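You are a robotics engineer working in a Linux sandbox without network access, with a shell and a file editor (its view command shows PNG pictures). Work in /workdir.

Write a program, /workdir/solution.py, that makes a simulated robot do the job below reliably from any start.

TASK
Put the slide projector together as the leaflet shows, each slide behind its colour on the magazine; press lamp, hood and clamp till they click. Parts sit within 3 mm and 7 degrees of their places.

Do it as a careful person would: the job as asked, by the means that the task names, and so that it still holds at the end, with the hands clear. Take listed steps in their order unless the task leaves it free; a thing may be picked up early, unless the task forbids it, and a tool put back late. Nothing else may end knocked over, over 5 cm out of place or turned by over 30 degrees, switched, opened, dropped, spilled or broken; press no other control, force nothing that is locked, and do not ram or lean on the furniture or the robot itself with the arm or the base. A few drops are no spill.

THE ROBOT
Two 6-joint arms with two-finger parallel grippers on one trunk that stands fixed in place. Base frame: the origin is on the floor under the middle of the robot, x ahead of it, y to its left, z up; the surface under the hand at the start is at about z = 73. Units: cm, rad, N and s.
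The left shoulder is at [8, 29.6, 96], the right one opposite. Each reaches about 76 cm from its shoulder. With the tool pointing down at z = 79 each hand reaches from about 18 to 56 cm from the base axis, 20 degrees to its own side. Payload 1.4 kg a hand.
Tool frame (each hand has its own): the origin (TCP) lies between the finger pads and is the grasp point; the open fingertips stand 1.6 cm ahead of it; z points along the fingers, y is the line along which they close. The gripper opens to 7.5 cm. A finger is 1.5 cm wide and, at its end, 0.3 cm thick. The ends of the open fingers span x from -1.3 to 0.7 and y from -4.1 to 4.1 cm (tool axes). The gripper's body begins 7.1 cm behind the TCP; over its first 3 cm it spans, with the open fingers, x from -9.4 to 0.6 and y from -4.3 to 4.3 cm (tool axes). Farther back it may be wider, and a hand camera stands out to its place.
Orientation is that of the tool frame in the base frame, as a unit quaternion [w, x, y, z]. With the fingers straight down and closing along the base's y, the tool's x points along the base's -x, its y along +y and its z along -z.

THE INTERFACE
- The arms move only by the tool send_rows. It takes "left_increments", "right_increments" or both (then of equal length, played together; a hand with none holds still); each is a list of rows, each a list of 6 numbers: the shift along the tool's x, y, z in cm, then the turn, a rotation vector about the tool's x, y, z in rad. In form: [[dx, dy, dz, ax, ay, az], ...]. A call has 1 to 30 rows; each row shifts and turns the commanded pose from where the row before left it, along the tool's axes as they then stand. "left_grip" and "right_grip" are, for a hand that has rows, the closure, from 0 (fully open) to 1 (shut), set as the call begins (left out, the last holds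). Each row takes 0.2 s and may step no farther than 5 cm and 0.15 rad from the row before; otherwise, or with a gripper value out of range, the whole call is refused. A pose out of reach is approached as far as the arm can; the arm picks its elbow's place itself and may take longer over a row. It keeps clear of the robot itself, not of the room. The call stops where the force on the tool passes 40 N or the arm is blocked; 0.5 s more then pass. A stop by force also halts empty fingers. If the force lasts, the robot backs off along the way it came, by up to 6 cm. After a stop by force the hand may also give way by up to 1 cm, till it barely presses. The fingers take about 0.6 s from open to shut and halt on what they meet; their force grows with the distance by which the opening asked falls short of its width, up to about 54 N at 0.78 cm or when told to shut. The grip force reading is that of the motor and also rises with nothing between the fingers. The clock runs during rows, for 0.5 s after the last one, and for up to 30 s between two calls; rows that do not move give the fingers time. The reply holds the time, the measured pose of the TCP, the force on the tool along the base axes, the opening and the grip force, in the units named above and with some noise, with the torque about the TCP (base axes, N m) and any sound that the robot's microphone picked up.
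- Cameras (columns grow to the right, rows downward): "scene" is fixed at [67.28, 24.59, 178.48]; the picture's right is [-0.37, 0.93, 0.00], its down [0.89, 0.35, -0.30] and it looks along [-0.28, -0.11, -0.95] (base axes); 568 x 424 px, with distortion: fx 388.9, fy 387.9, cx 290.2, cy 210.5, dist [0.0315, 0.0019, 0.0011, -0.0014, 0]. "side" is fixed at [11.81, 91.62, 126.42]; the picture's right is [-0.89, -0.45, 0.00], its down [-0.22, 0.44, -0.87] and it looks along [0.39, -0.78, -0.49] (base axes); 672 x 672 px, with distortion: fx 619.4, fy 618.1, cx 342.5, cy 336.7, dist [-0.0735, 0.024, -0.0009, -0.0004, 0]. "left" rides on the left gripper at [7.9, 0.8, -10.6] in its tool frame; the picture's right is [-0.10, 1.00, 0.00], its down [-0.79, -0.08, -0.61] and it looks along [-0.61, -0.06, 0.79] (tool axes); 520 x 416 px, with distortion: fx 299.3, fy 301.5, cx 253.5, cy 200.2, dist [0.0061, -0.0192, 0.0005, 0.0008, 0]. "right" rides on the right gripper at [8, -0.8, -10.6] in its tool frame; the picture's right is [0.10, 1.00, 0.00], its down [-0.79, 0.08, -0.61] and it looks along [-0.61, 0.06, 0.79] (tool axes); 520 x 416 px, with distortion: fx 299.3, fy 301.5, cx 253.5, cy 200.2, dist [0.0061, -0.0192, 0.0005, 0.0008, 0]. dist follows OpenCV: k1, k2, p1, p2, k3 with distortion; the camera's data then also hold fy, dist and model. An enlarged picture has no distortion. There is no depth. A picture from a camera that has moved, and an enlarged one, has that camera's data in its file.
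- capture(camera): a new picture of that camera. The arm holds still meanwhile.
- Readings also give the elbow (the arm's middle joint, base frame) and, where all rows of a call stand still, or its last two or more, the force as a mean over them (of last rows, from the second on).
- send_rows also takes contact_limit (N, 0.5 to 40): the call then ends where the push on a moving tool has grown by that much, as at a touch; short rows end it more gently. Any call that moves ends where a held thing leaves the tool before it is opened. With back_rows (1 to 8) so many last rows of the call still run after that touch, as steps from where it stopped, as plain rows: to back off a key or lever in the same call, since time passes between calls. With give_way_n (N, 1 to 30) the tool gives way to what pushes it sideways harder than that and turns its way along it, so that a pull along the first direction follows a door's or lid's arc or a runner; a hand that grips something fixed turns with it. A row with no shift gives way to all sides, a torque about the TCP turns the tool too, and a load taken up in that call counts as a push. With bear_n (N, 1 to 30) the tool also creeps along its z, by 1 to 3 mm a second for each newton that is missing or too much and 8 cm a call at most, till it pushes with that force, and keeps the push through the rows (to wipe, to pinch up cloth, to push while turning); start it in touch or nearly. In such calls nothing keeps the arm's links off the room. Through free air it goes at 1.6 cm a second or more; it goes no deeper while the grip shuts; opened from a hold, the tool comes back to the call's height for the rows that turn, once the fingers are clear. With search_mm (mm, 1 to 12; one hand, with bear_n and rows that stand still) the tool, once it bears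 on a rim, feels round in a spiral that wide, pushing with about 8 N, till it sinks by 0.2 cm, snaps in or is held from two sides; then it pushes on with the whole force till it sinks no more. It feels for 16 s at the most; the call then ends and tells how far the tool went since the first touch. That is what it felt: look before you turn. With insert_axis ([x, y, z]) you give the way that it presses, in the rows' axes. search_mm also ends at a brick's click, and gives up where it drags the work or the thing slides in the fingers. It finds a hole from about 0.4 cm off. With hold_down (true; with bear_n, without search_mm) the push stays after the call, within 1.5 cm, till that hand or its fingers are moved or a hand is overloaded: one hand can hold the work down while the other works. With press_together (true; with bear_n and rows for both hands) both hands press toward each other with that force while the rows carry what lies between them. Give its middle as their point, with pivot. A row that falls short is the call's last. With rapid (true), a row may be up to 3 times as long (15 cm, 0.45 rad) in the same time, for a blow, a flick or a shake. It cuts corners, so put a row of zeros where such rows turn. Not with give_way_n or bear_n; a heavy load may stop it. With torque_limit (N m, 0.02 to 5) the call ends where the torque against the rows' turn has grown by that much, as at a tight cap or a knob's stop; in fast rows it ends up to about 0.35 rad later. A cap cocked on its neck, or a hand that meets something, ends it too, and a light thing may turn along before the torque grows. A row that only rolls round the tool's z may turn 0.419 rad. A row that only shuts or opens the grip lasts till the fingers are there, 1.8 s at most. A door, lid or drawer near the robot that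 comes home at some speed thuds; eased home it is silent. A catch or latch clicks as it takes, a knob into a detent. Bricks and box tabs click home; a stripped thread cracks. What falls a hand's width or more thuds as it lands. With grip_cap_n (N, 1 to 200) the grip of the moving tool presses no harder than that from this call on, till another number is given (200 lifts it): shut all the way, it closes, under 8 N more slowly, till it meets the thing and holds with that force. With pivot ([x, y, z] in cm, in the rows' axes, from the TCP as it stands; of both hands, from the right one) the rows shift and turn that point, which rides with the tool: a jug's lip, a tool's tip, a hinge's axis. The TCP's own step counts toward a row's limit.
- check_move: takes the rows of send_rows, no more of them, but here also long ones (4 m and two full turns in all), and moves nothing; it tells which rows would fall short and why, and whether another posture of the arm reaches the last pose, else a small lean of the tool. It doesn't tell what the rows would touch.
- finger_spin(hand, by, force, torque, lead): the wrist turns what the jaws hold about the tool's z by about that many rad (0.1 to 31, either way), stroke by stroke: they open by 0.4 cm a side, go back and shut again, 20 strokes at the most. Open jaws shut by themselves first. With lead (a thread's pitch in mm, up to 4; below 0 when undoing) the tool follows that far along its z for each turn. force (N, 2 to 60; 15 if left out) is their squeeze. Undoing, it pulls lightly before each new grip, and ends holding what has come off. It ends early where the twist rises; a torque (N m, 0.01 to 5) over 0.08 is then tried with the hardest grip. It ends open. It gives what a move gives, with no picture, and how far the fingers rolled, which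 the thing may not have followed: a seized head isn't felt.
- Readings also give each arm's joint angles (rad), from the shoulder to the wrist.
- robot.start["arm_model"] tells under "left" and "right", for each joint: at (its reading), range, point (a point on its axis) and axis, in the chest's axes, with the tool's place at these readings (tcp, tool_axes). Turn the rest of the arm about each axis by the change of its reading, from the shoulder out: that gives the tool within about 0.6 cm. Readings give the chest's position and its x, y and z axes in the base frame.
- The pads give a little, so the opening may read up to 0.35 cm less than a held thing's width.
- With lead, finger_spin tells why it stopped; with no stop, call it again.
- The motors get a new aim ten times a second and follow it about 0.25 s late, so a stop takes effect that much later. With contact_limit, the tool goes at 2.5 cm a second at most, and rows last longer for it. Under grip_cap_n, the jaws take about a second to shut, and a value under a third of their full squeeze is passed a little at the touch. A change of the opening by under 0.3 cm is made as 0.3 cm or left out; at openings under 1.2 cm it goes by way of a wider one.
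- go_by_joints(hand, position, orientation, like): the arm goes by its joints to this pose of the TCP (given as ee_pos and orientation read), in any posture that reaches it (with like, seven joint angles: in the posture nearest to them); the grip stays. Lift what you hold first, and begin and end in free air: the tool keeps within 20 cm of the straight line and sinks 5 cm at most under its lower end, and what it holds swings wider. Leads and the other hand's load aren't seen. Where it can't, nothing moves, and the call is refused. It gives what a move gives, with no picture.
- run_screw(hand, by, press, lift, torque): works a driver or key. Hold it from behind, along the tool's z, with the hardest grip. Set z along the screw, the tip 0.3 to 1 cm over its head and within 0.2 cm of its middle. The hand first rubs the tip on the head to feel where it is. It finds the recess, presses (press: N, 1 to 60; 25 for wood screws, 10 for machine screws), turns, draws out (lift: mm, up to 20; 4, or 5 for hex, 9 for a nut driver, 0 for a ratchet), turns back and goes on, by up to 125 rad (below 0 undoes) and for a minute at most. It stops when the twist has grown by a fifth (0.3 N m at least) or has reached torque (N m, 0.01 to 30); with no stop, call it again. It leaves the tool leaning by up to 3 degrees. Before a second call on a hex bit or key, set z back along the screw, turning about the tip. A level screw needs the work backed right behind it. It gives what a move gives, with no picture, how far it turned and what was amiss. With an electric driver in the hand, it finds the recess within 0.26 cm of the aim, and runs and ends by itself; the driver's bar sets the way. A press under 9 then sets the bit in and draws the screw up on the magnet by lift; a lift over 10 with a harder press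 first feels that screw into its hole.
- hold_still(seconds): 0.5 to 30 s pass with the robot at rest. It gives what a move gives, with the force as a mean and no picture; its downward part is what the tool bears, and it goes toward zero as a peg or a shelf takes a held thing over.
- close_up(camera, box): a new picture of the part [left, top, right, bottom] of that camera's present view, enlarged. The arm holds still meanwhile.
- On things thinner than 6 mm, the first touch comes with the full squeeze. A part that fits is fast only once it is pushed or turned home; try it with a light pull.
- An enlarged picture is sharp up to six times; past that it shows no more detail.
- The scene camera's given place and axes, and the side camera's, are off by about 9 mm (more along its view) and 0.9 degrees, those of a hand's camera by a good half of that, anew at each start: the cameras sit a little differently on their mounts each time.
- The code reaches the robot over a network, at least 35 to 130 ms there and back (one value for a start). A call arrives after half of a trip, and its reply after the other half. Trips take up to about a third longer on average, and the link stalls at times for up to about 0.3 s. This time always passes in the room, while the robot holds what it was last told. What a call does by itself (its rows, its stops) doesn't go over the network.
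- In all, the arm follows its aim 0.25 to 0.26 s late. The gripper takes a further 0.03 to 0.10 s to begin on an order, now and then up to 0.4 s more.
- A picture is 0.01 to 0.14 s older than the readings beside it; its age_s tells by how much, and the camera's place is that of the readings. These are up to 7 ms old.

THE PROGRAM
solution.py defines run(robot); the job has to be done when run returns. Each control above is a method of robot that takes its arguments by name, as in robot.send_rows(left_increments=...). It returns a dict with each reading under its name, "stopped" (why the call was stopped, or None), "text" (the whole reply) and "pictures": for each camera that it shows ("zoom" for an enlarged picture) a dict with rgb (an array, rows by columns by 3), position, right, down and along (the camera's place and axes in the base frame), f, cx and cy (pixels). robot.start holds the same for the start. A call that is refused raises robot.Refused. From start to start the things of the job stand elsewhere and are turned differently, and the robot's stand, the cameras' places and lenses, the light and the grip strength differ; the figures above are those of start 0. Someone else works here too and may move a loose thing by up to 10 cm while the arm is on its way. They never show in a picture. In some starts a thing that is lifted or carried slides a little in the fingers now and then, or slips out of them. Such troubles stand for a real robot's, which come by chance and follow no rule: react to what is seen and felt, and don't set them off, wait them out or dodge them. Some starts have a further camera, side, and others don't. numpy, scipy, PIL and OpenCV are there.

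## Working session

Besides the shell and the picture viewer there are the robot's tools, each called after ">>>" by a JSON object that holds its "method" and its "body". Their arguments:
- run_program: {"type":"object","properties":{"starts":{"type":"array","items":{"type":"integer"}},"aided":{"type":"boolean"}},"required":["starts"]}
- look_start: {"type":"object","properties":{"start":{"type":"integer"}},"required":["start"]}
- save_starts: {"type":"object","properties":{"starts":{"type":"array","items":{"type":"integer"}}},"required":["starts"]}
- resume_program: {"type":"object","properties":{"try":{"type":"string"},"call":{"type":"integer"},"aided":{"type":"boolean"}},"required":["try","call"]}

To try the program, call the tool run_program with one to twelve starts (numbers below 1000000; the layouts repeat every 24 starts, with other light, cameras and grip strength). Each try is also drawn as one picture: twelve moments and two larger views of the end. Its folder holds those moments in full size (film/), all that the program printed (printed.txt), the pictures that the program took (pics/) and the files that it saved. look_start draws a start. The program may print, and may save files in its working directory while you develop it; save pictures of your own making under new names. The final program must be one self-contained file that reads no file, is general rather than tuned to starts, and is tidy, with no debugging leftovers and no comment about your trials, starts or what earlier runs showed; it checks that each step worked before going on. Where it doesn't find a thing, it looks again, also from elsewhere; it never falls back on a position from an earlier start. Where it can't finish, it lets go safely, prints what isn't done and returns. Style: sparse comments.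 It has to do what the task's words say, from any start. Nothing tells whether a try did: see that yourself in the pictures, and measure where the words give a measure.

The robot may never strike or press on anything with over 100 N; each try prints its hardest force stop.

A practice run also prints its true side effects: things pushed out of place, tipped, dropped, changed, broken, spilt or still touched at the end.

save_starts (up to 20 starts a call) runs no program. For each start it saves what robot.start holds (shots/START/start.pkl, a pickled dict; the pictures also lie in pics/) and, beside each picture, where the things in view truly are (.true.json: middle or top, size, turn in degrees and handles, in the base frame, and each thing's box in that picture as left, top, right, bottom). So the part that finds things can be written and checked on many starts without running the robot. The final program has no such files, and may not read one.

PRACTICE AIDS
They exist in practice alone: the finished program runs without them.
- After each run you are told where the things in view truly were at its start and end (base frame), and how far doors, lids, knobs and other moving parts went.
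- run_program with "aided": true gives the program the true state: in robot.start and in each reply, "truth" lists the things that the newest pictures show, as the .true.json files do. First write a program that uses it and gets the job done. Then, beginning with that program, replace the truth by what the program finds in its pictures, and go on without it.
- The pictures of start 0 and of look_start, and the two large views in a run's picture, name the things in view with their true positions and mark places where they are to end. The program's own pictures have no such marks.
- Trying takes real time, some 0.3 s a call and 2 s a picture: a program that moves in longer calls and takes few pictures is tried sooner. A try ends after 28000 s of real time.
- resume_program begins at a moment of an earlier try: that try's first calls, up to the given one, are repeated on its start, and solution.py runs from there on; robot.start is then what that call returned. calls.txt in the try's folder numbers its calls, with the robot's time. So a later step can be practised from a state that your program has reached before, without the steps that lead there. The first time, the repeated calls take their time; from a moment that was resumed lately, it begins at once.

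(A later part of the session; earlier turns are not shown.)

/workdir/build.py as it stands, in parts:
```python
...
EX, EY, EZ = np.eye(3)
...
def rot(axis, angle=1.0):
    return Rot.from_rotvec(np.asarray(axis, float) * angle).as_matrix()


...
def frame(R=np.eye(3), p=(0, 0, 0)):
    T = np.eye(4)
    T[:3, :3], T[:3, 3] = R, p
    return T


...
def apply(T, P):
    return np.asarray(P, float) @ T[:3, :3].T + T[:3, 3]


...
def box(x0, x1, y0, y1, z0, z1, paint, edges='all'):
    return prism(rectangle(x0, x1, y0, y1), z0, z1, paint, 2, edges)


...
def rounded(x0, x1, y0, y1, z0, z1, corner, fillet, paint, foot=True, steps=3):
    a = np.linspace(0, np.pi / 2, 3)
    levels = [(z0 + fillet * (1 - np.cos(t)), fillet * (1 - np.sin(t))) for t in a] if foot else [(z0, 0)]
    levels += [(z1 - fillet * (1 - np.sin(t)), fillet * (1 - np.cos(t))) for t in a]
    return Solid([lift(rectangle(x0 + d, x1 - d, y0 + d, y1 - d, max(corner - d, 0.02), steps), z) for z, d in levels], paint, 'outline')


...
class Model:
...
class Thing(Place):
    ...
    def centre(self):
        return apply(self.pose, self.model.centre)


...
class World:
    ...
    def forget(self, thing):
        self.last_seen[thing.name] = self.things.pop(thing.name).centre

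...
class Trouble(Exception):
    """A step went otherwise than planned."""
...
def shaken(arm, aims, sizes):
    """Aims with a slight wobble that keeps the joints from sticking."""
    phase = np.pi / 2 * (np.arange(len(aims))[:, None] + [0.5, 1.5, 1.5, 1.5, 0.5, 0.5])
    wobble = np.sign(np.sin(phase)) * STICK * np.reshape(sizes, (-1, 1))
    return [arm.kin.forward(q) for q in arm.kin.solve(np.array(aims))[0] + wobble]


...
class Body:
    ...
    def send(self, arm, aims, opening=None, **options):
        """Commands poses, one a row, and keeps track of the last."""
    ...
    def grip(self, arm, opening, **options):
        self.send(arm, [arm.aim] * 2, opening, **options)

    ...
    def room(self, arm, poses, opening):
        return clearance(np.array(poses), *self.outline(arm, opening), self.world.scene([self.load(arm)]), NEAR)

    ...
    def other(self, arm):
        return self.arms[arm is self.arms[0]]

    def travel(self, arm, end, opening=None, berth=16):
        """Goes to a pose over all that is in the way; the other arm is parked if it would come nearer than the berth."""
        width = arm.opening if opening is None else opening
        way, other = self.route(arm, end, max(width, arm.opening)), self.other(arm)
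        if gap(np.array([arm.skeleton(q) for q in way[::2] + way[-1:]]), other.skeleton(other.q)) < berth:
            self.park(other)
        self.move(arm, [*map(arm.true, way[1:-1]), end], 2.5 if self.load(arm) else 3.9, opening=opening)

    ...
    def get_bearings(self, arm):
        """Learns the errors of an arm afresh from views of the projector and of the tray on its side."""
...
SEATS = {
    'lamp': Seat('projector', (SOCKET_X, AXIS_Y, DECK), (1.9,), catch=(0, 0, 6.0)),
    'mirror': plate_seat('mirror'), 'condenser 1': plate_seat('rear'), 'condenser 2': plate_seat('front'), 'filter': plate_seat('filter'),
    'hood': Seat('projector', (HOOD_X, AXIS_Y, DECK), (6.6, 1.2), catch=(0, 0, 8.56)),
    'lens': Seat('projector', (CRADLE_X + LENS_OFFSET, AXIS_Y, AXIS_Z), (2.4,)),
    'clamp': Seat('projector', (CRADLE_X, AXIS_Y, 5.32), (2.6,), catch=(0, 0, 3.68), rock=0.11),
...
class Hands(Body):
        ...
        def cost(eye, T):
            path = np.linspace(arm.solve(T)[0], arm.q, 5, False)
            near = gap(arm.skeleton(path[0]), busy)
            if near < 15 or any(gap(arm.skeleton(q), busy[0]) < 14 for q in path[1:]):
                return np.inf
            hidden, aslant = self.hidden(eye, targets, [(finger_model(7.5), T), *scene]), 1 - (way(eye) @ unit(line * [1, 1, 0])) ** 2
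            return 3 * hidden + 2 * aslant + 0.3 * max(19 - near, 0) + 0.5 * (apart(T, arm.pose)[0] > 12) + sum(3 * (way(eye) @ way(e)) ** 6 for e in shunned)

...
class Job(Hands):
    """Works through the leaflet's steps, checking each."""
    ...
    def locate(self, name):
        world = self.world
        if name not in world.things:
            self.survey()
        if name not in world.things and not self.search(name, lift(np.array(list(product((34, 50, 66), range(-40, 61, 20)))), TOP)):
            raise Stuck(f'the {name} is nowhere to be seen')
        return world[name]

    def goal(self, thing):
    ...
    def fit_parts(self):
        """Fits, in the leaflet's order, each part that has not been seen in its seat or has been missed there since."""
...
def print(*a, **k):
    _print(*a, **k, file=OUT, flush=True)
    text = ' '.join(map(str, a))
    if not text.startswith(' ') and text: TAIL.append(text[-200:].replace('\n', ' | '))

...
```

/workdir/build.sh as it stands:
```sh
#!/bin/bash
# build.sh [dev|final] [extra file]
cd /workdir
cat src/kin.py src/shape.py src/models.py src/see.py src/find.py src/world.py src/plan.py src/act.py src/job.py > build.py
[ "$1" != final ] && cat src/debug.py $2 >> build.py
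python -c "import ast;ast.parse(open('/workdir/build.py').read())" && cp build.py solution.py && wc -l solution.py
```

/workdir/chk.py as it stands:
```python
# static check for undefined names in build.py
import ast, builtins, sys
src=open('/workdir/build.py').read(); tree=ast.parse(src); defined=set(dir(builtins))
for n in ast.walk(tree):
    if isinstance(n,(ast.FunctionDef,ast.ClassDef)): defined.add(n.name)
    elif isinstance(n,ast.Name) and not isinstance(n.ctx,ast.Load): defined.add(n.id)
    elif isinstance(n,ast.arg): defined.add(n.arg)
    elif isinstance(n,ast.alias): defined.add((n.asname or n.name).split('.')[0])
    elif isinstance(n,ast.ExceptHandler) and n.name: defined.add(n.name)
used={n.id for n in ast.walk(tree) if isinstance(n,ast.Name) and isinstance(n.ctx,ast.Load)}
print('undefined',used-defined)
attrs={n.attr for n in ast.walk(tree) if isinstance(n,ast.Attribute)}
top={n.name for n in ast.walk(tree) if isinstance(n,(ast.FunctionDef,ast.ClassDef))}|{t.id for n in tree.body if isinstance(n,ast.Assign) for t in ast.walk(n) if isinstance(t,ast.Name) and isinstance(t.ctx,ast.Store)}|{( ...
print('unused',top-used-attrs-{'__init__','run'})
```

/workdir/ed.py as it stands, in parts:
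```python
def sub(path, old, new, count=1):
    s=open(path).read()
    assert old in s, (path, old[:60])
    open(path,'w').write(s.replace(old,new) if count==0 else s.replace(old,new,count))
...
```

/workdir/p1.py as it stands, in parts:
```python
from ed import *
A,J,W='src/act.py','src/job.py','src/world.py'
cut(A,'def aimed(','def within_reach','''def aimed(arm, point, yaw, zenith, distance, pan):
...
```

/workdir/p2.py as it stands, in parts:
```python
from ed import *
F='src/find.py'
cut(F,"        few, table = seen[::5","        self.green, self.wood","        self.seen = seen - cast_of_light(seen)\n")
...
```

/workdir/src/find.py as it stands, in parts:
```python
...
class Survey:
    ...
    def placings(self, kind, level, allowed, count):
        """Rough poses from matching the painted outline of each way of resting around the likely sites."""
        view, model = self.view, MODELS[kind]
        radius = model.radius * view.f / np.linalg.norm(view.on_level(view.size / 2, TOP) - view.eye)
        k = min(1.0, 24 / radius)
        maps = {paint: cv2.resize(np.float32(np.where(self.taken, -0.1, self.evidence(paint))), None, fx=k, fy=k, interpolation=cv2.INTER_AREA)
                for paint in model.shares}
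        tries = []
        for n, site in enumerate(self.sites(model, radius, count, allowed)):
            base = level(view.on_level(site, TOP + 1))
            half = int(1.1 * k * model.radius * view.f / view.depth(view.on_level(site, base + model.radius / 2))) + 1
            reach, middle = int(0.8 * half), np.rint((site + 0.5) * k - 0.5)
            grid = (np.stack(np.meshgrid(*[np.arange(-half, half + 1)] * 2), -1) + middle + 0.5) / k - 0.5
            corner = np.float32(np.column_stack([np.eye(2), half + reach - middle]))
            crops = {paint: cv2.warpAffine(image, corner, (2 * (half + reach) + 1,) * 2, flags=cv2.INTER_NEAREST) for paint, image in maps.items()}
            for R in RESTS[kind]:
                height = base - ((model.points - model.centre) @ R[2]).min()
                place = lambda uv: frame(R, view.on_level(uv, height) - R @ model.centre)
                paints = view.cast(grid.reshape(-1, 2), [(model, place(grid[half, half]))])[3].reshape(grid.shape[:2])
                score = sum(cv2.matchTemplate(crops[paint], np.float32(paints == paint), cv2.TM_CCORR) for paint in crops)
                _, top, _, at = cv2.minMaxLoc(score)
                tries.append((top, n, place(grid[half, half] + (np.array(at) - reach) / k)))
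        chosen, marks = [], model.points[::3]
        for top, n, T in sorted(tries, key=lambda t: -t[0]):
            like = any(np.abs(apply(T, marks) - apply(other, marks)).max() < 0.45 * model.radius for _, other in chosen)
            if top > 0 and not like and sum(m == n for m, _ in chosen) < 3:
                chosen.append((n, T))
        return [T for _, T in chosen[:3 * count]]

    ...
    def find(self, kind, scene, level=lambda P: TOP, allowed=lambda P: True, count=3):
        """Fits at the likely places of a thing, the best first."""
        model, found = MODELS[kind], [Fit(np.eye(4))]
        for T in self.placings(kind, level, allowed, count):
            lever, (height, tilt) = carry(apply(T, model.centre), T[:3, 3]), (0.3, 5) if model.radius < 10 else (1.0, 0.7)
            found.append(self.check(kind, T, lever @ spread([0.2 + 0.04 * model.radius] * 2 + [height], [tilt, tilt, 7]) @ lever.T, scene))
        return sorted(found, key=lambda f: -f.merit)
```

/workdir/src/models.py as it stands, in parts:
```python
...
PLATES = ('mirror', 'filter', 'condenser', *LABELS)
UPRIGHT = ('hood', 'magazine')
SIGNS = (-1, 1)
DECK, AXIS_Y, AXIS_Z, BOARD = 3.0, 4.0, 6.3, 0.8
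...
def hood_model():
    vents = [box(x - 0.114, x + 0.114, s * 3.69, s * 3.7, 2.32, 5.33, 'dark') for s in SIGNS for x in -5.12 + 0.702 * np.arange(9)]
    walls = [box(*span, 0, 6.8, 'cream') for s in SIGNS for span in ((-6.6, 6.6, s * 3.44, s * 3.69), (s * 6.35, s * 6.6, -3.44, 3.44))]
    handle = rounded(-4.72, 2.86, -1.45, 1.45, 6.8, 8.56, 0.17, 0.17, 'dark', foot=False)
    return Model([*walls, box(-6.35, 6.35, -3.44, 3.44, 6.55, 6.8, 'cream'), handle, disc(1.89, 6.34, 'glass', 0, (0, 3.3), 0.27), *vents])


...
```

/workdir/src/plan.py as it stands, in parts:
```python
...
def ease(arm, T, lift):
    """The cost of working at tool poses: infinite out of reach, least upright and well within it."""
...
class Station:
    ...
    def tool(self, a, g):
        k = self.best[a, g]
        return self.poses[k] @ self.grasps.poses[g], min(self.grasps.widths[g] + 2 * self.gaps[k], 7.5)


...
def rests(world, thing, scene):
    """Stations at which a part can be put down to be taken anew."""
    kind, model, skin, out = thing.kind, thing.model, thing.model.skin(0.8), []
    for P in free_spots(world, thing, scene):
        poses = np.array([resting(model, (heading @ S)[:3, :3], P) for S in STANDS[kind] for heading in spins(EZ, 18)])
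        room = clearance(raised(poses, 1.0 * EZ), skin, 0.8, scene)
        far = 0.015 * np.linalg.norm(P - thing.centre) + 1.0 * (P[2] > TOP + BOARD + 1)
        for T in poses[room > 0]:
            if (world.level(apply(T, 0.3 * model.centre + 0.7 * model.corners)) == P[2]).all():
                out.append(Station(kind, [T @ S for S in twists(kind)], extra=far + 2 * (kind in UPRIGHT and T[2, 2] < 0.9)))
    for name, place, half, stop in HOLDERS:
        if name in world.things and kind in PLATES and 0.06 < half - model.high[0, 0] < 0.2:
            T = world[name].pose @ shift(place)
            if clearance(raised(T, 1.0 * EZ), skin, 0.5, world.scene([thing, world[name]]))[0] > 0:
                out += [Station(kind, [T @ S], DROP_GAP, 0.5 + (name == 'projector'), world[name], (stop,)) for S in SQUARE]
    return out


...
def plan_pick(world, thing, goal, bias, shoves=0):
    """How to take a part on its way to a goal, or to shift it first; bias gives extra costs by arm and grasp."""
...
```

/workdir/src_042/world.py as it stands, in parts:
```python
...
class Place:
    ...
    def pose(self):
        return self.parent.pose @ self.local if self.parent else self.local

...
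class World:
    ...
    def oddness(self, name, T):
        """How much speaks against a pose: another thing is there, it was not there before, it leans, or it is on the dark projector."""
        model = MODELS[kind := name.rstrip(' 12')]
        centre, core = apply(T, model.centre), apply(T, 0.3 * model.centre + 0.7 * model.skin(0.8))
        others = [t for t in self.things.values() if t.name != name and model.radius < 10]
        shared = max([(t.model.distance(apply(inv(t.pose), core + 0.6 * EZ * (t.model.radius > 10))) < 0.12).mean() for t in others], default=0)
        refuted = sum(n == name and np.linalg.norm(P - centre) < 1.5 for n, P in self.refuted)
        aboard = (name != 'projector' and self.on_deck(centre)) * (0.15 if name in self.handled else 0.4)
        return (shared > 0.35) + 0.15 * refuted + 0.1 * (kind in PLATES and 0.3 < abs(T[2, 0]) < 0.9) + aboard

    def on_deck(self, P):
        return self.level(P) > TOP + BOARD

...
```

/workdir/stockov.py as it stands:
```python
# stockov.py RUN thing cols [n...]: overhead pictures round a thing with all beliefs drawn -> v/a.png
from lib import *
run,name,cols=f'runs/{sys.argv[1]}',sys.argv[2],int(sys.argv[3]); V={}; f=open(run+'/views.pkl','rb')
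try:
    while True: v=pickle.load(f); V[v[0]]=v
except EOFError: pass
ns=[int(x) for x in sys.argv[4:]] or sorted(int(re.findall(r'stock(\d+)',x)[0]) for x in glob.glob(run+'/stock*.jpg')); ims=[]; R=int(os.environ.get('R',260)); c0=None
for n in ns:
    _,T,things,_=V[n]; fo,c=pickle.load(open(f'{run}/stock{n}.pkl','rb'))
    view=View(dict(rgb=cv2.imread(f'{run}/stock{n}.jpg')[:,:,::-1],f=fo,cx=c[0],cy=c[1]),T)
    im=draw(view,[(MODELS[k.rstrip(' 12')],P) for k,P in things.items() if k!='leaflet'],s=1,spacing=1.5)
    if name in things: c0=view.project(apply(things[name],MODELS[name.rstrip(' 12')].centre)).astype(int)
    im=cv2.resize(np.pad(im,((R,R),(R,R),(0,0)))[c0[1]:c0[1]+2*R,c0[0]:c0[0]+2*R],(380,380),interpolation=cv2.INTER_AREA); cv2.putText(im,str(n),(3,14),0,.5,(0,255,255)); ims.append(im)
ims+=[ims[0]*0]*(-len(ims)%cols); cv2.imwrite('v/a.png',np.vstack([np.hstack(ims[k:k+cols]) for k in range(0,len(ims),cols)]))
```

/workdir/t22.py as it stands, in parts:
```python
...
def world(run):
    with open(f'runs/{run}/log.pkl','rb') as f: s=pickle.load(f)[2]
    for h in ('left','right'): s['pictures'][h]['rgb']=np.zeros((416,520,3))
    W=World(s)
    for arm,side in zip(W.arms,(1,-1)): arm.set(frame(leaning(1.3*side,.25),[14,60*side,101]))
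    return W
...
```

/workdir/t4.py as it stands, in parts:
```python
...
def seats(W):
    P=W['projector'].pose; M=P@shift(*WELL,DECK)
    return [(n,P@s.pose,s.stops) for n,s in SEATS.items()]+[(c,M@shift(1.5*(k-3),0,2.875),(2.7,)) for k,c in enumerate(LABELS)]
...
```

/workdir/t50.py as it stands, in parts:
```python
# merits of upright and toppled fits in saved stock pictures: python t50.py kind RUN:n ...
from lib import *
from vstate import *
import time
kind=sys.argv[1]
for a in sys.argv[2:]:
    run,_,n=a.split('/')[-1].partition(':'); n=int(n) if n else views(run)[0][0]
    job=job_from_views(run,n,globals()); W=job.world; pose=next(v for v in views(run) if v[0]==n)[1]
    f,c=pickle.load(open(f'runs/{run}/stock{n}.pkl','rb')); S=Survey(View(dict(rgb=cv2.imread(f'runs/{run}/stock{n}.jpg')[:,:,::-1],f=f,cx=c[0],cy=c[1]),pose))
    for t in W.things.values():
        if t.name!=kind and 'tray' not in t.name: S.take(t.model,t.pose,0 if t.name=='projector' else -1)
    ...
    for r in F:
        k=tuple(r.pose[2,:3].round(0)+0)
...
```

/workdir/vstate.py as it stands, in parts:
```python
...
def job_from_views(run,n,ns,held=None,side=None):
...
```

```bash
cd /workdir && export OMP_NUM_THREADS=1 OPENBLAS_NUM_THREADS=1 && python - <<'E'
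from ed import *
sub('src/world.py','''        aboard = (name != 'projector' and self.on_deck(centre)) * (0.15 if name in self.handled else 0.4)
        return (shared > 0.35) + 0.15 * refuted + 0.1 * (kind in PLATES and 0.3 < abs(T[2, 0]) < 0.9) + aboard''','''        fallen = ((name != 'projector' and self.on_deck(centre)) or (kind in UPRIGHT and T[2, 2] < 0.7)) * (0.15 if name in self.handled else 0.4)
        return (shared > 0.35) + 0.15 * refuted + 0.1 * (kind in PLATES and 0.3 < abs(T[2, 0]) < 0.9) + fallen''')
sub('src/world.py','''((name != 'projector' and self.on_deck(centre)) or (kind in UPRIGHT and T[2, 2] < 0.7))''','''sum([name != 'projector' and self.on_deck(centre), kind in UPRIGHT and T[2, 2] < 0.7])''')
sub('src/world.py','''it leans, or it is on the dark projector."""''','''it leans or has toppled, or it is on the dark projector."""''')
E
python t50.py hood 047_start1042:{434,453,726} 047_start1016:196 runs/047_start10[2-6]* 2>&1 | cut -c1-170
cat > t51.py <<'E'
# plan chains for toppled parts: python t51.py RUN n name
from lib import *
from vstate import *
import time
def chain(job,t,verbose=True):
    W=job.world; out=''
    for _ in range(6):
        t0=time.time(); goal=job.goal(t); m=plan_pick(W,t,goal,0)
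        if isinstance(m,Stroke): out+=f' stroke{m.force}'; t.local=m.second.pose; continue
        if not np.isfinite(m.cost): return out+' NO WAY '+('s' if np.isinf(m.first.cost.min()) else '')+('g' if np.isinf(goal.cost.min()) else '')
        tilt=lambda st: np.degrees(np.arccos(-st.tool(m.a,m.g)[0][2,2]))
        t.local=m.second.poses[m.second.best[m.a,m.g]]
        out+=f" | {'LR'[m.a]} w{m.first.grasps.widths[m.g]} c{m.cost:.1f} {tilt(m.first):.0f}>{tilt(m.second):.0f} up{t.local[2,:3].round().astype(int)} {time.time()-t0:.1f}s"
        if m.second is goal: return out
    return out+' LONG'
if __name__=='__main__':
  for a in sys.argv[2:]:
    run,n=a.split(':'); job=job_from_views(run,int(n),globals()); t=job.world[sys.argv[1]]; print(a,t.pose[2,:3].round(1),chain(job,t))
E
python t51.py hood 047_start1042:{278,351,257} 047_start1016:{196,181}
```

```text
1042 434 2.0s [-0. -0.2 1. ] m0.65 s0.50/603; [-0. -0.9 -0.5] m0.50 s0.36/711;
1042 453 1.8s [-0.1 -0.1 1. ] m0.65 s0.49/565; [-0. -0.9 -0.5] m0.50 s0.38/713;
1042 726 1.8s [-0. -0.1 1. ] m0.65 s0.48/564; [-0. -0.9 -0.5] m0.51 s0.39/707;
1016 196 2.9s [-0. 1. -0.] m1.14 s0.76/791; [ 0.  0.1 -1. ] m0.87 s0.51/563; [-0.1 -1. -0. ] m0.69 s0.48/771;
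1025 10 2.0s [-0.1 0.  1. ] m0.96 s0.66/306; [-0. -0. -1.] m0.76 s0.55/551;
1029 9 1.9s [-0. 0. 1.] m0.99 s0.72/480; [-0. -1. -0.] m0.43 s0.25/900;
1032 11 2.1s [0. 0. 1.] m1.08 s0.78/473; [-0. -1. -0.1] m0.55 s0.33/683;
1042 9 3.6s [-0. 0. 1.] m1.00 s0.75/536; [ 0. -1. -0.1] m0.48 s0.31/662;
1058 7 2.1s [0. 0. 1.] m1.11 s0.81/454; [-0. -1. -0.1] m0.54 s0.32/656;
1061 10 2.1s [ 0.1 -0.1 1. ] m1.03 s0.72/620; [-0. -1. -0.1] m0.50 s0.29/785;
047_start1042:278 [ 0.   0.9 -0.4]  | L w6.8 c10.0 50>45 up[-1  0  0] 2.8s | L w2.9 c1.3 52>37 up[0 0 1] 0.1s
047_start1042:351 [-0.   1.  -0.1]  | L w6.8 c9.6 51>38 up[-1  0  0] 1.1s | L w2.9 c1.3 52>37 up[0 0 1] 0.1s
047_start1042:257 [-0.  0.  1.]  | L w2.9 c0.7 22>22 up[0 0 1] 0.1s
047_start1016:196 [-0.  1. -0.]  | L w6.8 c12.8 46>45 up[1 0 0] 3.0s | L w2.9 c4.6 60>30 up[0 0 1] 1.2s | L w2.9 c0.4 23>23 up[0 0 1] 0.1s
047_start1016:181 [0. 0. 1.]  | L w2.9 c3.6 15>15 up[0 0 1] 1.2s | L w2.9 c0.4 23>23 up[0 0 1] 0.1s
```

```bash
cd /workdir && export OMP_NUM_THREADS=1; R=130 python stockov.py 047_start1042 hood 3 275 400 434
```

```text
(no output)
```

View /workdir/v/a.png

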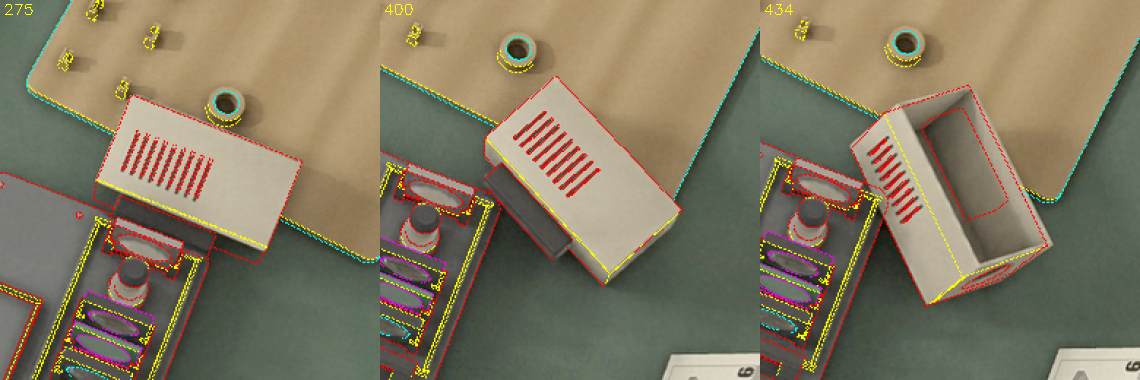

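```bash
cd /workdir && export OMP_NUM_THREADS=1 OPENBLAS_NUM_THREADS=1 && python - <<'E'
from ed import *
sub('src/models.py','''    handle = rounded(-4.72, 2.86, -1.45, 1.45, 6.8, 8.56, 0.17, 0.17, 'dark', foot=False)
    return Model([*walls, box(-6.35, 6.35, -3.44, 3.44, 6.55, 6.8, 'cream'), handle, disc''','''    roof = [box(-6.35, 6.35, -3.44, 3.44, *layer) for layer in ((6.55, 6.6, 'unknown'), (6.6, 6.8, 'cream', 'none'))]
    handle = rounded(-4.72, 2.86, -1.45, 1.45, 6.8, 8.56, 0.17, 0.17, 'dark', foot=False)
    return Model([*walls, *roof, handle, disc''')
sub('src/find.py','''        chosen, marks = [], model.points[::3]
        for top, n, T in sorted(tries, key=lambda t: -t[0]):
            like = any(np.abs(apply(T, marks) - apply(other, marks)).max() < 0.45 * model.radius for _, other in chosen)
            if top > 0 and not like and sum(m == n for m, _ in chosen) < 3:
                chosen.append((n, T))
        return [T for _, T in chosen[:3 * count]]''','''        chosen, marks, tries = [], model.points[::3], sorted(tries, key=lambda t: -t[0])
        for top, n, T in tries:
            like = any(np.abs(apply(T, marks) - apply(other, marks)).max() < 0.45 * model.radius for _, other in chosen)
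            ups = [other[2, :3] @ T[2, :3] for m, other in chosen if m == n]
            if top > 0 and not like and (len(ups) < 3 or (np.sum(np.greater(ups, 0.99)) < 2 and top > 0.45 * tries[0][0])):
                chosen.append((n, T))
        return [T for _, T in chosen[:5 * count]]''')
E
python t50.py hood 047_start1042:{434,726,275} 047_start1016:196 runs/047_start102* 2>&1 | cut -c1-170
```

```text
1042 434 3.1s [-0.  0.5 -0.9] m0.86 s0.74/759; [ 1. -0.1 0. ] m0.69 s0.49/285; [-0. -0.2 1. ] m0.66 s0.52/556;
1042 726 3.2s [-0.  0.5 -0.9] m0.86 s0.74/756; [ 1. -0.1 0. ] m0.67 s0.48/288; [-0. -0.2 1. ] m0.66 s0.52/552;
1042 275 4.0s [-0.  1. -0.1] m1.00 s0.75/544; [-0.  0.8 -0.6] m0.85 s0.65/586; [-0. -1.  0.2] m0.77 s0.62/500;
1016 196 3.2s [-0. 1. -0.] m1.14 s0.77/792; [-0. -1. -0.] m0.83 s0.54/807; [ 0. -0.1 1. ] m0.76 s0.51/400;
1025 10 2.4s [-0.1 0.  1. ] m0.96 s0.66/302; [ 0.  1. -0.1] m0.48 s0.29/728; [-0. -1. 0.] m0.44 s0.25/680;
1029 9 2.4s [-0. 0. 1.] m0.99 s0.72/485; [-0.1 1. -0.1] m0.50 s0.34/807; [ 0.1 -1. -0.1] m0.48 s0.34/769;
```

```bash
cd /workdir && export OMP_NUM_THREADS=1 OPENBLAS_NUM_THREADS=1 && python - <<'E'
from ed import *
sub('src/world.py','''kind in UPRIGHT and T[2, 2] < 0.7])''','''kind == 'magazine' and T[2, 2] < 0])''')
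sub('src/models.py','''UPRIGHT = ('hood', 'magazine')
''','')
sub('src/plan.py','''(kind in UPRIGHT and T[2, 2] < 0.9)''','''(kind in ('hood', 'magazine') and T[2, 2] < 0.9)''')
E
time (python t45.py '1,1,1' runs/039_* runs/040_* > v/o1.txt &  python t45.py '1,1,1' runs/047_* runs/041_* > v/o2.txt; wait); cat v/o1.txt v/o2.txt
```

```text
121 []; 123 []; 125 []; 131 []; 134 []; 136 []; 138 []; 140 []; 142 []; 143 []; 145 []; 148 []; 149 []; 157 []; 158 []; 160 []; 162 []; 165 []; 166 []; 167 []; 1016 []; 1025 []; 1029 []; 1032 []; 1042 []; 1058 []; 1061 []; 1087 []; 1091 []; 1094 []; 168 []; 169 []; 170 []; 171 []; 172 []; 173 []; 174 []; 175 []; 176 []; 189 []; 
real	4m30.582s
user	8m22.561s
sys	0m1.814s
```

```bash
cd /workdir && cat > d1.py <<'E'

DROP = ['hood', 'magazine']
_deliver = Job.deliver
def deliver(self, thing):
    if thing.name in DROP:
        DROP.remove(thing.name)
        arm, rng = thing.parent, np.random.default_rng(int(self.robot.start['pictures']['scene']['rgb'].sum()))
        goal = self.world['projector'].pose @ self.seats[thing.name].pose
        for k in range(400):
            P = arm.pose[:3, 3] + (goal[:3, 3] - thing.pose[:3, 3]) * [1, 1, 0] * rng.uniform(0, 0.4) + rng.uniform(-6, 6, 3) * [1, 1, 0.5]
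            T = frame(rot(EZ, rng.uniform(-2, 2)) @ rot(thing.pose[:3, 0], rng.choice([-1, 1]) * (rng.uniform(1.2, 2.3) if thing.name == 'hood' else 2.3) * (1 - k / 800)) @ arm.pose[:3, :3], P)
            if np.isfinite(ease(arm, T[None], 0)[0]) and self.room(arm, [T], 7.5)[0] > 2:
                with suppress(NoWay):
                    self.travel(arm, T); break
        print('drop', thing.name, thing.centre.round(), thing.pose[2, :3].round(1), LOG.n)
        self.grip(arm, 7.5); self.send(arm, shaken(arm, [arm.aim] * 8, [8] * 7 + [0])); self.world.forget(thing)
        raise Trouble('dropped')
    return _deliver(self, thing)
Job.deliver = deliver
def go(self):
    self.locate('projector')
    for arm in self.arms:
        self.get_bearings(arm)
    for name in list(DROP):
        self.seats = {name: SEATS[name]}
        try: self.fit_parts()
        except Stuck as e: print(e)
Job.assemble = go
TRIES = 12
E
./build.sh dev d1.py && python chk.py
```

```text
2776 solution.py
undefined set()
unused {'__getitem__', '__getattr__'}
```

>>> {"method": "run_program", "body": {"starts": [0,2,3,8,11,14]}}

```text
start 0: the program ran to its end; ended at 449 s after 209 calls; force stops 0; side effects: none; picture: runs/048_start0/film.png
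truly, at the start (base frame, cm): slide projector middle [50.6, 14.5, 77.8], turned -94.0 degrees; lamp mirror middle [39.3, 53.4, 76.3], turned -93.0 degrees; condenser middle [49.9, 51.7, 76.3], turned 49.0 degrees; heat filter middle [38.6, 38.4, 76.3], turned -93.0 degrees; condenser middle [44.2, 51.8, 76.3], turned 1.0 degrees; projection lens middle [57.4, -8.5, 76.3], turned -91.0 degrees; slide magazine middle [47.4, -12.6, 75.1], turned -91.0 degrees; green slide middle [37.4, -12.2, 76.3], turned -91.0 degrees; red slide middle [37.5, -3.2, 76.3], turned -91.0 degrees; white slide middle [37.3, -21.2, 76.3], turned -91.0 degrees; blue slide middle [37.4, -15.2, 76.3], turned -91.0 degrees; yellow slide middle [37.5, -9.2, 76.3], turned -91.0 degrees; purple slide middle [37.4, -18.2, 76.3], turned -91.0 degrees; orange slide middle [37.5, -6.2, 76.3], turned -91.0 degrees; projector lamp middle [61.5, 29.6, 74.1], turned 106.0 degrees; lamp hood middle [58.4, 47.9, 78.1], turned -93.0 degrees
truly, at the end (base frame, cm): slide projector middle [41.1, 13.3, 77.8], turned -92.0 degrees; lamp mirror middle [39.3, 53.4, 76.3], turned -93.0 degrees; condenser middle [49.8, 51.8, 76.3], turned 48.0 degrees; heat filter middle [38.6, 38.4, 76.3], turned -93.0 degrees; condenser middle [44.2, 51.7, 76.3], turned 1.0 degrees; projection lens middle [57.5, -8.5, 76.3], turned -91.0 degrees; slide magazine middle [36.3, 11.7, 77.3], turned -92.0 degrees; green slide middle [37.4, -12.2, 76.3], turned -91.0 degrees; red slide middle [37.5, -3.2, 76.3], turned -91.0 degrees; white slide middle [37.3, -21.2, 76.3], turned -91.0 degrees; blue slide middle [37.4, -15.2, 76.3], turned -91.0 degrees; yellow slide middle [37.5, -9.2, 76.3], turned -91.0 degrees; purple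 slide middle [37.4, -18.2, 76.3], turned -91.0 degrees; orange slide middle [37.5, -6.2, 76.3], turned -91.0 degrees; projector lamp middle [61.5, 29.6, 74.1], turned 106.0 degrees; lamp hood middle [45.4, 18.9, 80.3], turned -92.0 degrees
the hood is not where it was
drop hood [57. 46. 91.] [-0.   0.9  0.4] 64
dropped
found hood[58.5 49.8 78.3] missing []
drop magazine [ 51. -17.  90.] [ 0.  -1.   0.2] 140
dropped
found magazine[ 63.4 -15.5  74.7] missing []
Not done: lamp, mirror, condenser 1, condenser 2, filter, lens, clamp, red, orange, yellow, green, blue, purple, white
cpu 52 calls 209

start 2: the program ran to its end; ended at 476 s after 211 calls; force stops 0; side effects: none; picture: runs/048_start2/film.png
truly, at the start (base frame, cm): slide projector middle [46.5, -2.1, 77.8], turned -92.0 degrees; lamp mirror middle [33.0, 31.9, 76.3], turned -89.0 degrees; condenser middle [44.6, 26.5, 76.3], turned 40.0 degrees; heat filter middle [33.4, 16.9, 76.3], turned -89.0 degrees; condenser middle [39.4, 22.8, 76.3], turned -172.0 degrees; projection lens middle [53.8, -29.6, 76.3], turned -94.0 degrees; slide magazine middle [43.5, -33.1, 75.1], turned -94.0 degrees; green slide middle [33.6, -32.0, 76.3], turned -94.0 degrees; red slide middle [34.3, -23.0, 76.3], turned -94.0 degrees; white slide middle [32.9, -41.0, 76.3], turned -94.0 degrees; blue slide middle [33.4, -35.0, 76.3], turned -94.0 degrees; yellow slide middle [33.8, -29.0, 76.3], turned -94.0 degrees; purple slide middle [33.1, -38.0, 76.3], turned -94.0 degrees; orange slide middle [34.1, -26.0, 76.3], turned -94.0 degrees; projector lamp middle [30.0, 4.7, 74.1], turned -95.0 degrees; lamp hood middle [57.6, 25.6, 78.1], turned 0.0 degrees
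truly, at the end (base frame, cm): slide projector middle [46.5, -2.1, 77.8], turned -92.0 degrees; lamp mirror middle [33.0, 31.9, 76.3], turned -89.0 degrees; condenser middle [44.6, 26.5, 76.3], turned 40.0 degrees; heat filter middle [33.4, 16.9, 76.3], turned -89.0 degrees; condenser middle [39.4, 22.8, 76.3], turned -172.0 degrees; projection lens middle [53.8, -29.6, 76.3], turned -94.0 degrees; slide magazine middle [41.7, -3.7, 77.3], turned -92.0 degrees; green slide middle [33.6, -32.0, 76.3], turned -94.0 degrees; red slide middle [34.2, -22.9, 76.3], turned -94.0 degrees; white slide middle [32.9, -41.0, 76.3], turned -94.0 degrees; blue slide middle [33.4, -35.0, 76.3], turned -94.0 degrees; yellow slide middle [33.8, -29.0, 76.3], turned -94.0 degrees; purple slide middle [33.1, -38.0, 76.3], turned -94.0 degrees; orange slide middle [34.0, -26.0, 76.3], turned -94.0 degrees; projector lamp middle [30.0, 4.7, 74.1], turned -95.0 degrees; lamp hood middle [50.8, 3.5, 80.3], turned -92.0 degrees
drop hood [60. 25. 90.] [-0.   1.   0.3] 34
dropped
found hood[60.2 48.7 77.4] missing []
drop magazine [ 46. -30.  87.] [ 0.  -0.9  0.4] 177
dropped
found magazine[ 42.4 -25.8  75.5] missing []
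Not done: lamp, mirror, condenser 1, condenser 2, filter, lens, clamp, red, orange, yellow, green, blue, purple, white
cpu 46 calls 211

start 3: the program ran to its end; ended at 414 s after 184 calls; force stops 0; side effects: none; picture: runs/048_start3/film.png
truly, at the start (base frame, cm): slide projector middle [49.5, 11.0, 77.8], turned -90.0 degrees; lamp mirror middle [37.1, 47.4, 76.3], turned -87.0 degrees; condenser middle [42.5, 48.4, 76.3], turned 23.0 degrees; heat filter middle [37.9, 32.4, 76.3], turned -87.0 degrees; condenser middle [39.0, 39.0, 76.3], turned -171.0 degrees; projection lens middle [59.1, -5.0, 75.2], turned -179.0 degrees; slide magazine middle [49.2, -18.1, 75.1], turned -88.0 degrees; green slide middle [39.2, -18.1, 76.3], turned -88.0 degrees; red slide middle [38.9, -9.1, 76.3], turned -88.0 degrees; white slide middle [39.5, -27.1, 76.3], turned -88.0 degrees; blue slide middle [39.3, -21.1, 76.3], turned -88.0 degrees; yellow slide middle [39.1, -15.1, 76.3], turned -88.0 degrees; purple slide middle [39.4, -24.1, 76.3], turned -88.0 degrees; orange slide middle [39.0, -12.1, 76.3], turned -88.0 degrees; projector lamp middle [47.3, 30.3, 74.9], turned 3.0 degrees; lamp hood middle [58.8, 42.2, 78.1], turned 81.0 degrees
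truly, at the end (base frame, cm): slide projector middle [49.5, 11.0, 77.8], turned -90.0 degrees; lamp mirror middle [37.1, 47.4, 76.3], turned -87.0 degrees; condenser middle [42.5, 48.4, 76.3], turned 23.0 degrees; heat filter middle [37.9, 32.4, 76.3], turned -87.0 degrees; condenser middle [39.0, 39.0, 76.3], turned -171.0 degrees; projection lens middle [59.1, -5.0, 75.2], turned -179.0 degrees; slide magazine middle [44.8, 9.2, 77.3], turned -90.0 degrees; green slide middle [39.2, -18.1, 76.3], turned -88.0 degrees; red slide middle [38.9, -9.0, 76.3], turned -88.0 degrees; white slide middle [39.5, -27.1, 76.3], turned -88.0 degrees; blue slide middle [39.3, -21.1, 76.3], turned -88.0 degrees; yellow slide middle [39.1, -15.1, 76.3], turned -88.0 degrees; purple slide middle [39.4, -24.1, 76.3], turned -88.0 degrees; orange slide middle [39.1, -12.2, 76.3], turned -88.0 degrees; projector lamp middle [47.3, 30.3, 74.9], turned -2.0 degrees; lamp hood middle [53.5, 16.8, 80.3], turned -90.0 degrees
drop hood [55. 40. 92.] [ 0.  -0.9  0.4] 36
dropped
found hood[63.2 39.2 77.2] missing []
drop magazine [ 50. -16.  90.] [ 0.  -1.   0.1] 142
dropped
found magazine[ 46.7 -10.1  75.5] missing []
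Not done: lamp, mirror, condenser 1, condenser 2, filter, lens, clamp, red, orange, yellow, green, blue, purple, white
cpu 48 calls 184

start 8: the program ran to its end; ended at 617 s after 288 calls; force stops 0; side effects: none; picture: runs/048_start8/film.png
truly, at the start (base frame, cm): slide projector middle [47.2, -3.9, 77.8], turned -93.0 degrees; lamp mirror middle [34.1, 33.7, 76.3], turned -89.0 degrees; condenser middle [33.1, 28.8, 76.3], turned 153.0 degrees; heat filter middle [34.3, 18.7, 76.3], turned -89.0 degrees; condenser middle [42.8, 26.6, 76.3], turned -166.0 degrees; projection lens middle [63.3, -22.3, 75.2], turned -88.0 degrees; slide magazine middle [45.0, -32.3, 75.1], turned -88.0 degrees; green slide middle [35.0, -32.3, 76.3], turned -88.0 degrees; red slide middle [34.7, -23.3, 76.3], turned -88.0 degrees; white slide middle [35.3, -41.3, 76.3], turned -88.0 degrees; blue slide middle [35.1, -35.3, 76.3], turned -88.0 degrees; yellow slide middle [34.9, -29.3, 76.3], turned -88.0 degrees; purple slide middle [35.2, -38.3, 76.3], turned -88.0 degrees; orange slide middle [34.8, -26.3, 76.3], turned -88.0 degrees; projector lamp middle [36.3, 13.7, 74.4], turned 19.0 degrees; lamp hood middle [58.2, 27.0, 78.1], turned 156.0 degrees
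truly, at the end (base frame, cm): slide projector middle [47.2, -3.9, 77.8], turned -93.0 degrees; lamp mirror middle [34.1, 33.7, 76.3], turned -89.0 degrees; condenser middle [33.1, 28.8, 76.3], turned 153.0 degrees; heat filter middle [34.3, 18.7, 76.3], turned -89.0 degrees; condenser middle [42.8, 26.6, 76.3], turned -166.0 degrees; projection lens middle [63.5, -21.8, 75.2], turned -91.0 degrees; slide magazine middle [42.4, -5.4, 77.3], turned -93.0 degrees; green slide middle [35.0, -32.3, 76.3], turned -88.0 degrees; red slide middle [34.7, -23.3, 76.3], turned -88.0 degrees; white slide middle [35.3, -41.3, 76.3], turned -88.0 degrees; blue slide middle [35.1, -35.3, 76.3], turned -88.0 degrees; yellow slide middle [34.9, -29.3, 76.3], turned -88.0 degrees; purple slide middle [35.2, -38.3, 76.3], turned -88.0 degrees; orange slide middle [34.8, -26.3, 76.3], turned -88.0 degrees; projector lamp middle [36.3, 13.7, 74.4], turned 19.0 degrees; lamp hood middle [51.5, 1.7, 80.3], turned -93.0 degrees
drop hood [55. 19. 94.] [ 0.  -1.   0.2] 36
dropped
found hood[54.2 18.  78.1] missing []
drop magazine [ 54. -30.  89.] [ 0.  -1.   0.3] 111
dropped
found magazine[ 59.1 -26.4  76.6] missing []
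the magazine is not where it was
the magazine is not where it was
found missing []
Not done: lamp, mirror, condenser 1, condenser 2, filter, lens, clamp, red, orange, yellow, green, blue, purple, white
cpu 115 calls 288

start 11: the program ran to its end; ended at 778 s after 348 calls; force stops 0; side effects: none; picture: runs/048_start11/film.png
truly, at the start (base frame, cm): slide projector middle [51.0, 4.7, 77.8], turned 174.0 degrees; lamp mirror middle [38.7, 38.9, 76.3], turned -92.0 degrees; condenser middle [48.3, 32.3, 76.3], turned -74.0 degrees; heat filter middle [38.3, 23.9, 76.3], turned -92.0 degrees; condenser middle [47.0, 37.6, 76.3], turned -113.0 degrees; projection lens middle [57.5, -23.3, 76.3], turned -91.0 degrees; slide magazine middle [47.4, -27.4, 75.1], turned -91.0 degrees; green slide middle [37.4, -26.9, 76.3], turned -91.0 degrees; red slide middle [37.6, -17.9, 76.3], turned -91.0 degrees; white slide middle [37.3, -35.9, 76.3], turned -91.0 degrees; blue slide middle [37.4, -29.9, 76.3], turned -91.0 degrees; yellow slide middle [37.5, -23.9, 76.3], turned -91.0 degrees; purple slide middle [37.3, -32.9, 76.3], turned -91.0 degrees; orange slide middle [37.5, -20.9, 76.3], turned -91.0 degrees; projector lamp middle [50.4, 22.4, 74.9], turned 106.0 degrees; lamp hood middle [64.5, 30.7, 78.1], turned 163.0 degrees
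truly, at the end (base frame, cm): slide projector middle [44.1, 6.0, 77.8], turned -180.0 degrees; lamp mirror middle [38.7, 38.9, 76.3], turned -92.0 degrees; condenser middle [48.3, 32.3, 76.3], turned -74.0 degrees; heat filter middle [38.3, 23.9, 76.3], turned -92.0 degrees; condenser middle [47.0, 37.6, 76.3], turned -113.0 degrees; projection lens middle [57.5, -23.3, 76.3], turned -91.0 degrees; slide magazine middle [42.3, 10.8, 77.3], turned 180.0 degrees; green slide middle [37.4, -26.9, 76.3], turned -91.0 degrees; red slide middle [37.6, -17.9, 76.3], turned -91.0 degrees; white slide middle [37.3, -35.9, 76.3], turned -91.0 degrees; blue slide middle [37.4, -29.9, 76.3], turned -91.0 degrees; yellow slide middle [37.5, -23.9, 76.3], turned -91.0 degrees; purple slide middle [37.3, -32.9, 76.3], turned -91.0 degrees; orange slide middle [37.5, -20.9, 76.3], turned -91.0 degrees; projector lamp middle [50.4, 22.4, 74.9], turned 106.0 degrees; lamp hood middle [50.0, 2.0, 80.3], turned -180.0 degrees
drop hood [57. 21. 95.] [ 0.1 -1.   0.1] 50
dropped
found hood[57.1 23.9 78.4] missing []
drop magazine [ 48. -13.  88.] [ 0.  -1.   0.3] 148
dropped
found magazine[ 55.6 -11.2  74.9] missing []
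there is no way to take the magazine
found missing []
found missing []
Not done: lamp, mirror, condenser 1, condenser 2, filter, lens, clamp, red, orange, yellow, green, blue, purple, white
cpu 136 calls 348

start 14: the program ran to its end; ended at 650 s after 281 calls; force stops 0; side effects: none; picture: runs/048_start14/film.png
truly, at the start (base frame, cm): slide projector middle [54.0, 0.5, 77.8], turned -4.0 degrees; lamp mirror middle [44.4, 40.1, 76.3], turned -90.0 degrees; condenser middle [43.8, 37.4, 75.8], turned -102.0 degrees; heat filter middle [44.3, 25.0, 76.3], turned -90.0 degrees; condenser middle [53.6, 39.1, 76.3], turned -60.0 degrees; projection lens middle [64.9, -17.8, 76.0], turned -164.0 degrees; slide magazine middle [52.8, -27.8, 75.1], turned -91.0 degrees; green slide middle [42.8, -27.4, 76.3], turned -91.0 degrees; red slide middle [42.9, -18.4, 76.3], turned -91.0 degrees; white slide middle [42.7, -36.4, 76.3], turned -91.0 degrees; blue slide middle [42.8, -30.4, 76.3], turned -91.0 degrees; yellow slide middle [42.9, -24.4, 76.3], turned -91.0 degrees; purple slide middle [42.8, -33.4, 76.3], turned -91.0 degrees; orange slide middle [42.9, -21.4, 76.3], turned -91.0 degrees; projector lamp middle [46.3, 21.7, 74.9], turned -135.0 degrees; lamp hood middle [61.0, 22.0, 78.1], turned -130.0 degrees
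truly, at the end (base frame, cm): slide projector middle [46.6, 7.2, 77.8], turned -7.0 degrees; lamp mirror middle [44.4, 40.1, 76.3], turned -90.0 degrees; condenser middle [43.8, 37.4, 75.8], turned -102.0 degrees; heat filter middle [44.3, 25.0, 76.3], turned -90.0 degrees; condenser middle [53.6, 39.1, 76.3], turned -60.0 degrees; projection lens middle [65.1, -18.2, 76.0], turned -164.0 degrees; slide magazine middle [47.8, 2.2, 77.3], turned -7.0 degrees; green slide middle [42.8, -27.4, 76.3], turned -91.0 degrees; red slide middle [43.0, -18.3, 76.3], turned -91.0 degrees; white slide middle [42.7, -36.4, 76.3], turned -91.0 degrees; blue slide middle [42.8, -30.4, 76.3], turned -91.0 degrees; yellow slide middle [42.9, -24.4, 76.3], turned -91.0 degrees; purple slide middle [42.8, -33.4, 76.3], turned -91.0 degrees; orange slide middle [42.9, -21.4, 76.3], turned -91.0 degrees; projector lamp middle [46.3, 21.7, 74.9], turned -135.0 degrees; lamp hood middle [41.3, 11.8, 80.3], turned -7.0 degrees
drop hood [56.  7. 90.] [0.  1.  0.2] 55
dropped
found hood[56.8 11.8 79.7] missing []
drop magazine [ 48. -25.  90.] [0.  0.9 0.3] 159
dropped
found magazine[ 39.9 -12.7  74.3] missing []
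the magazine is not where it was
the magazine is not where it was
Not done: lamp, mirror, condenser 1, condenser 2, filter, lens, clamp, red, orange, yellow, green, blue, purple, white
cpu 89 calls 281
```

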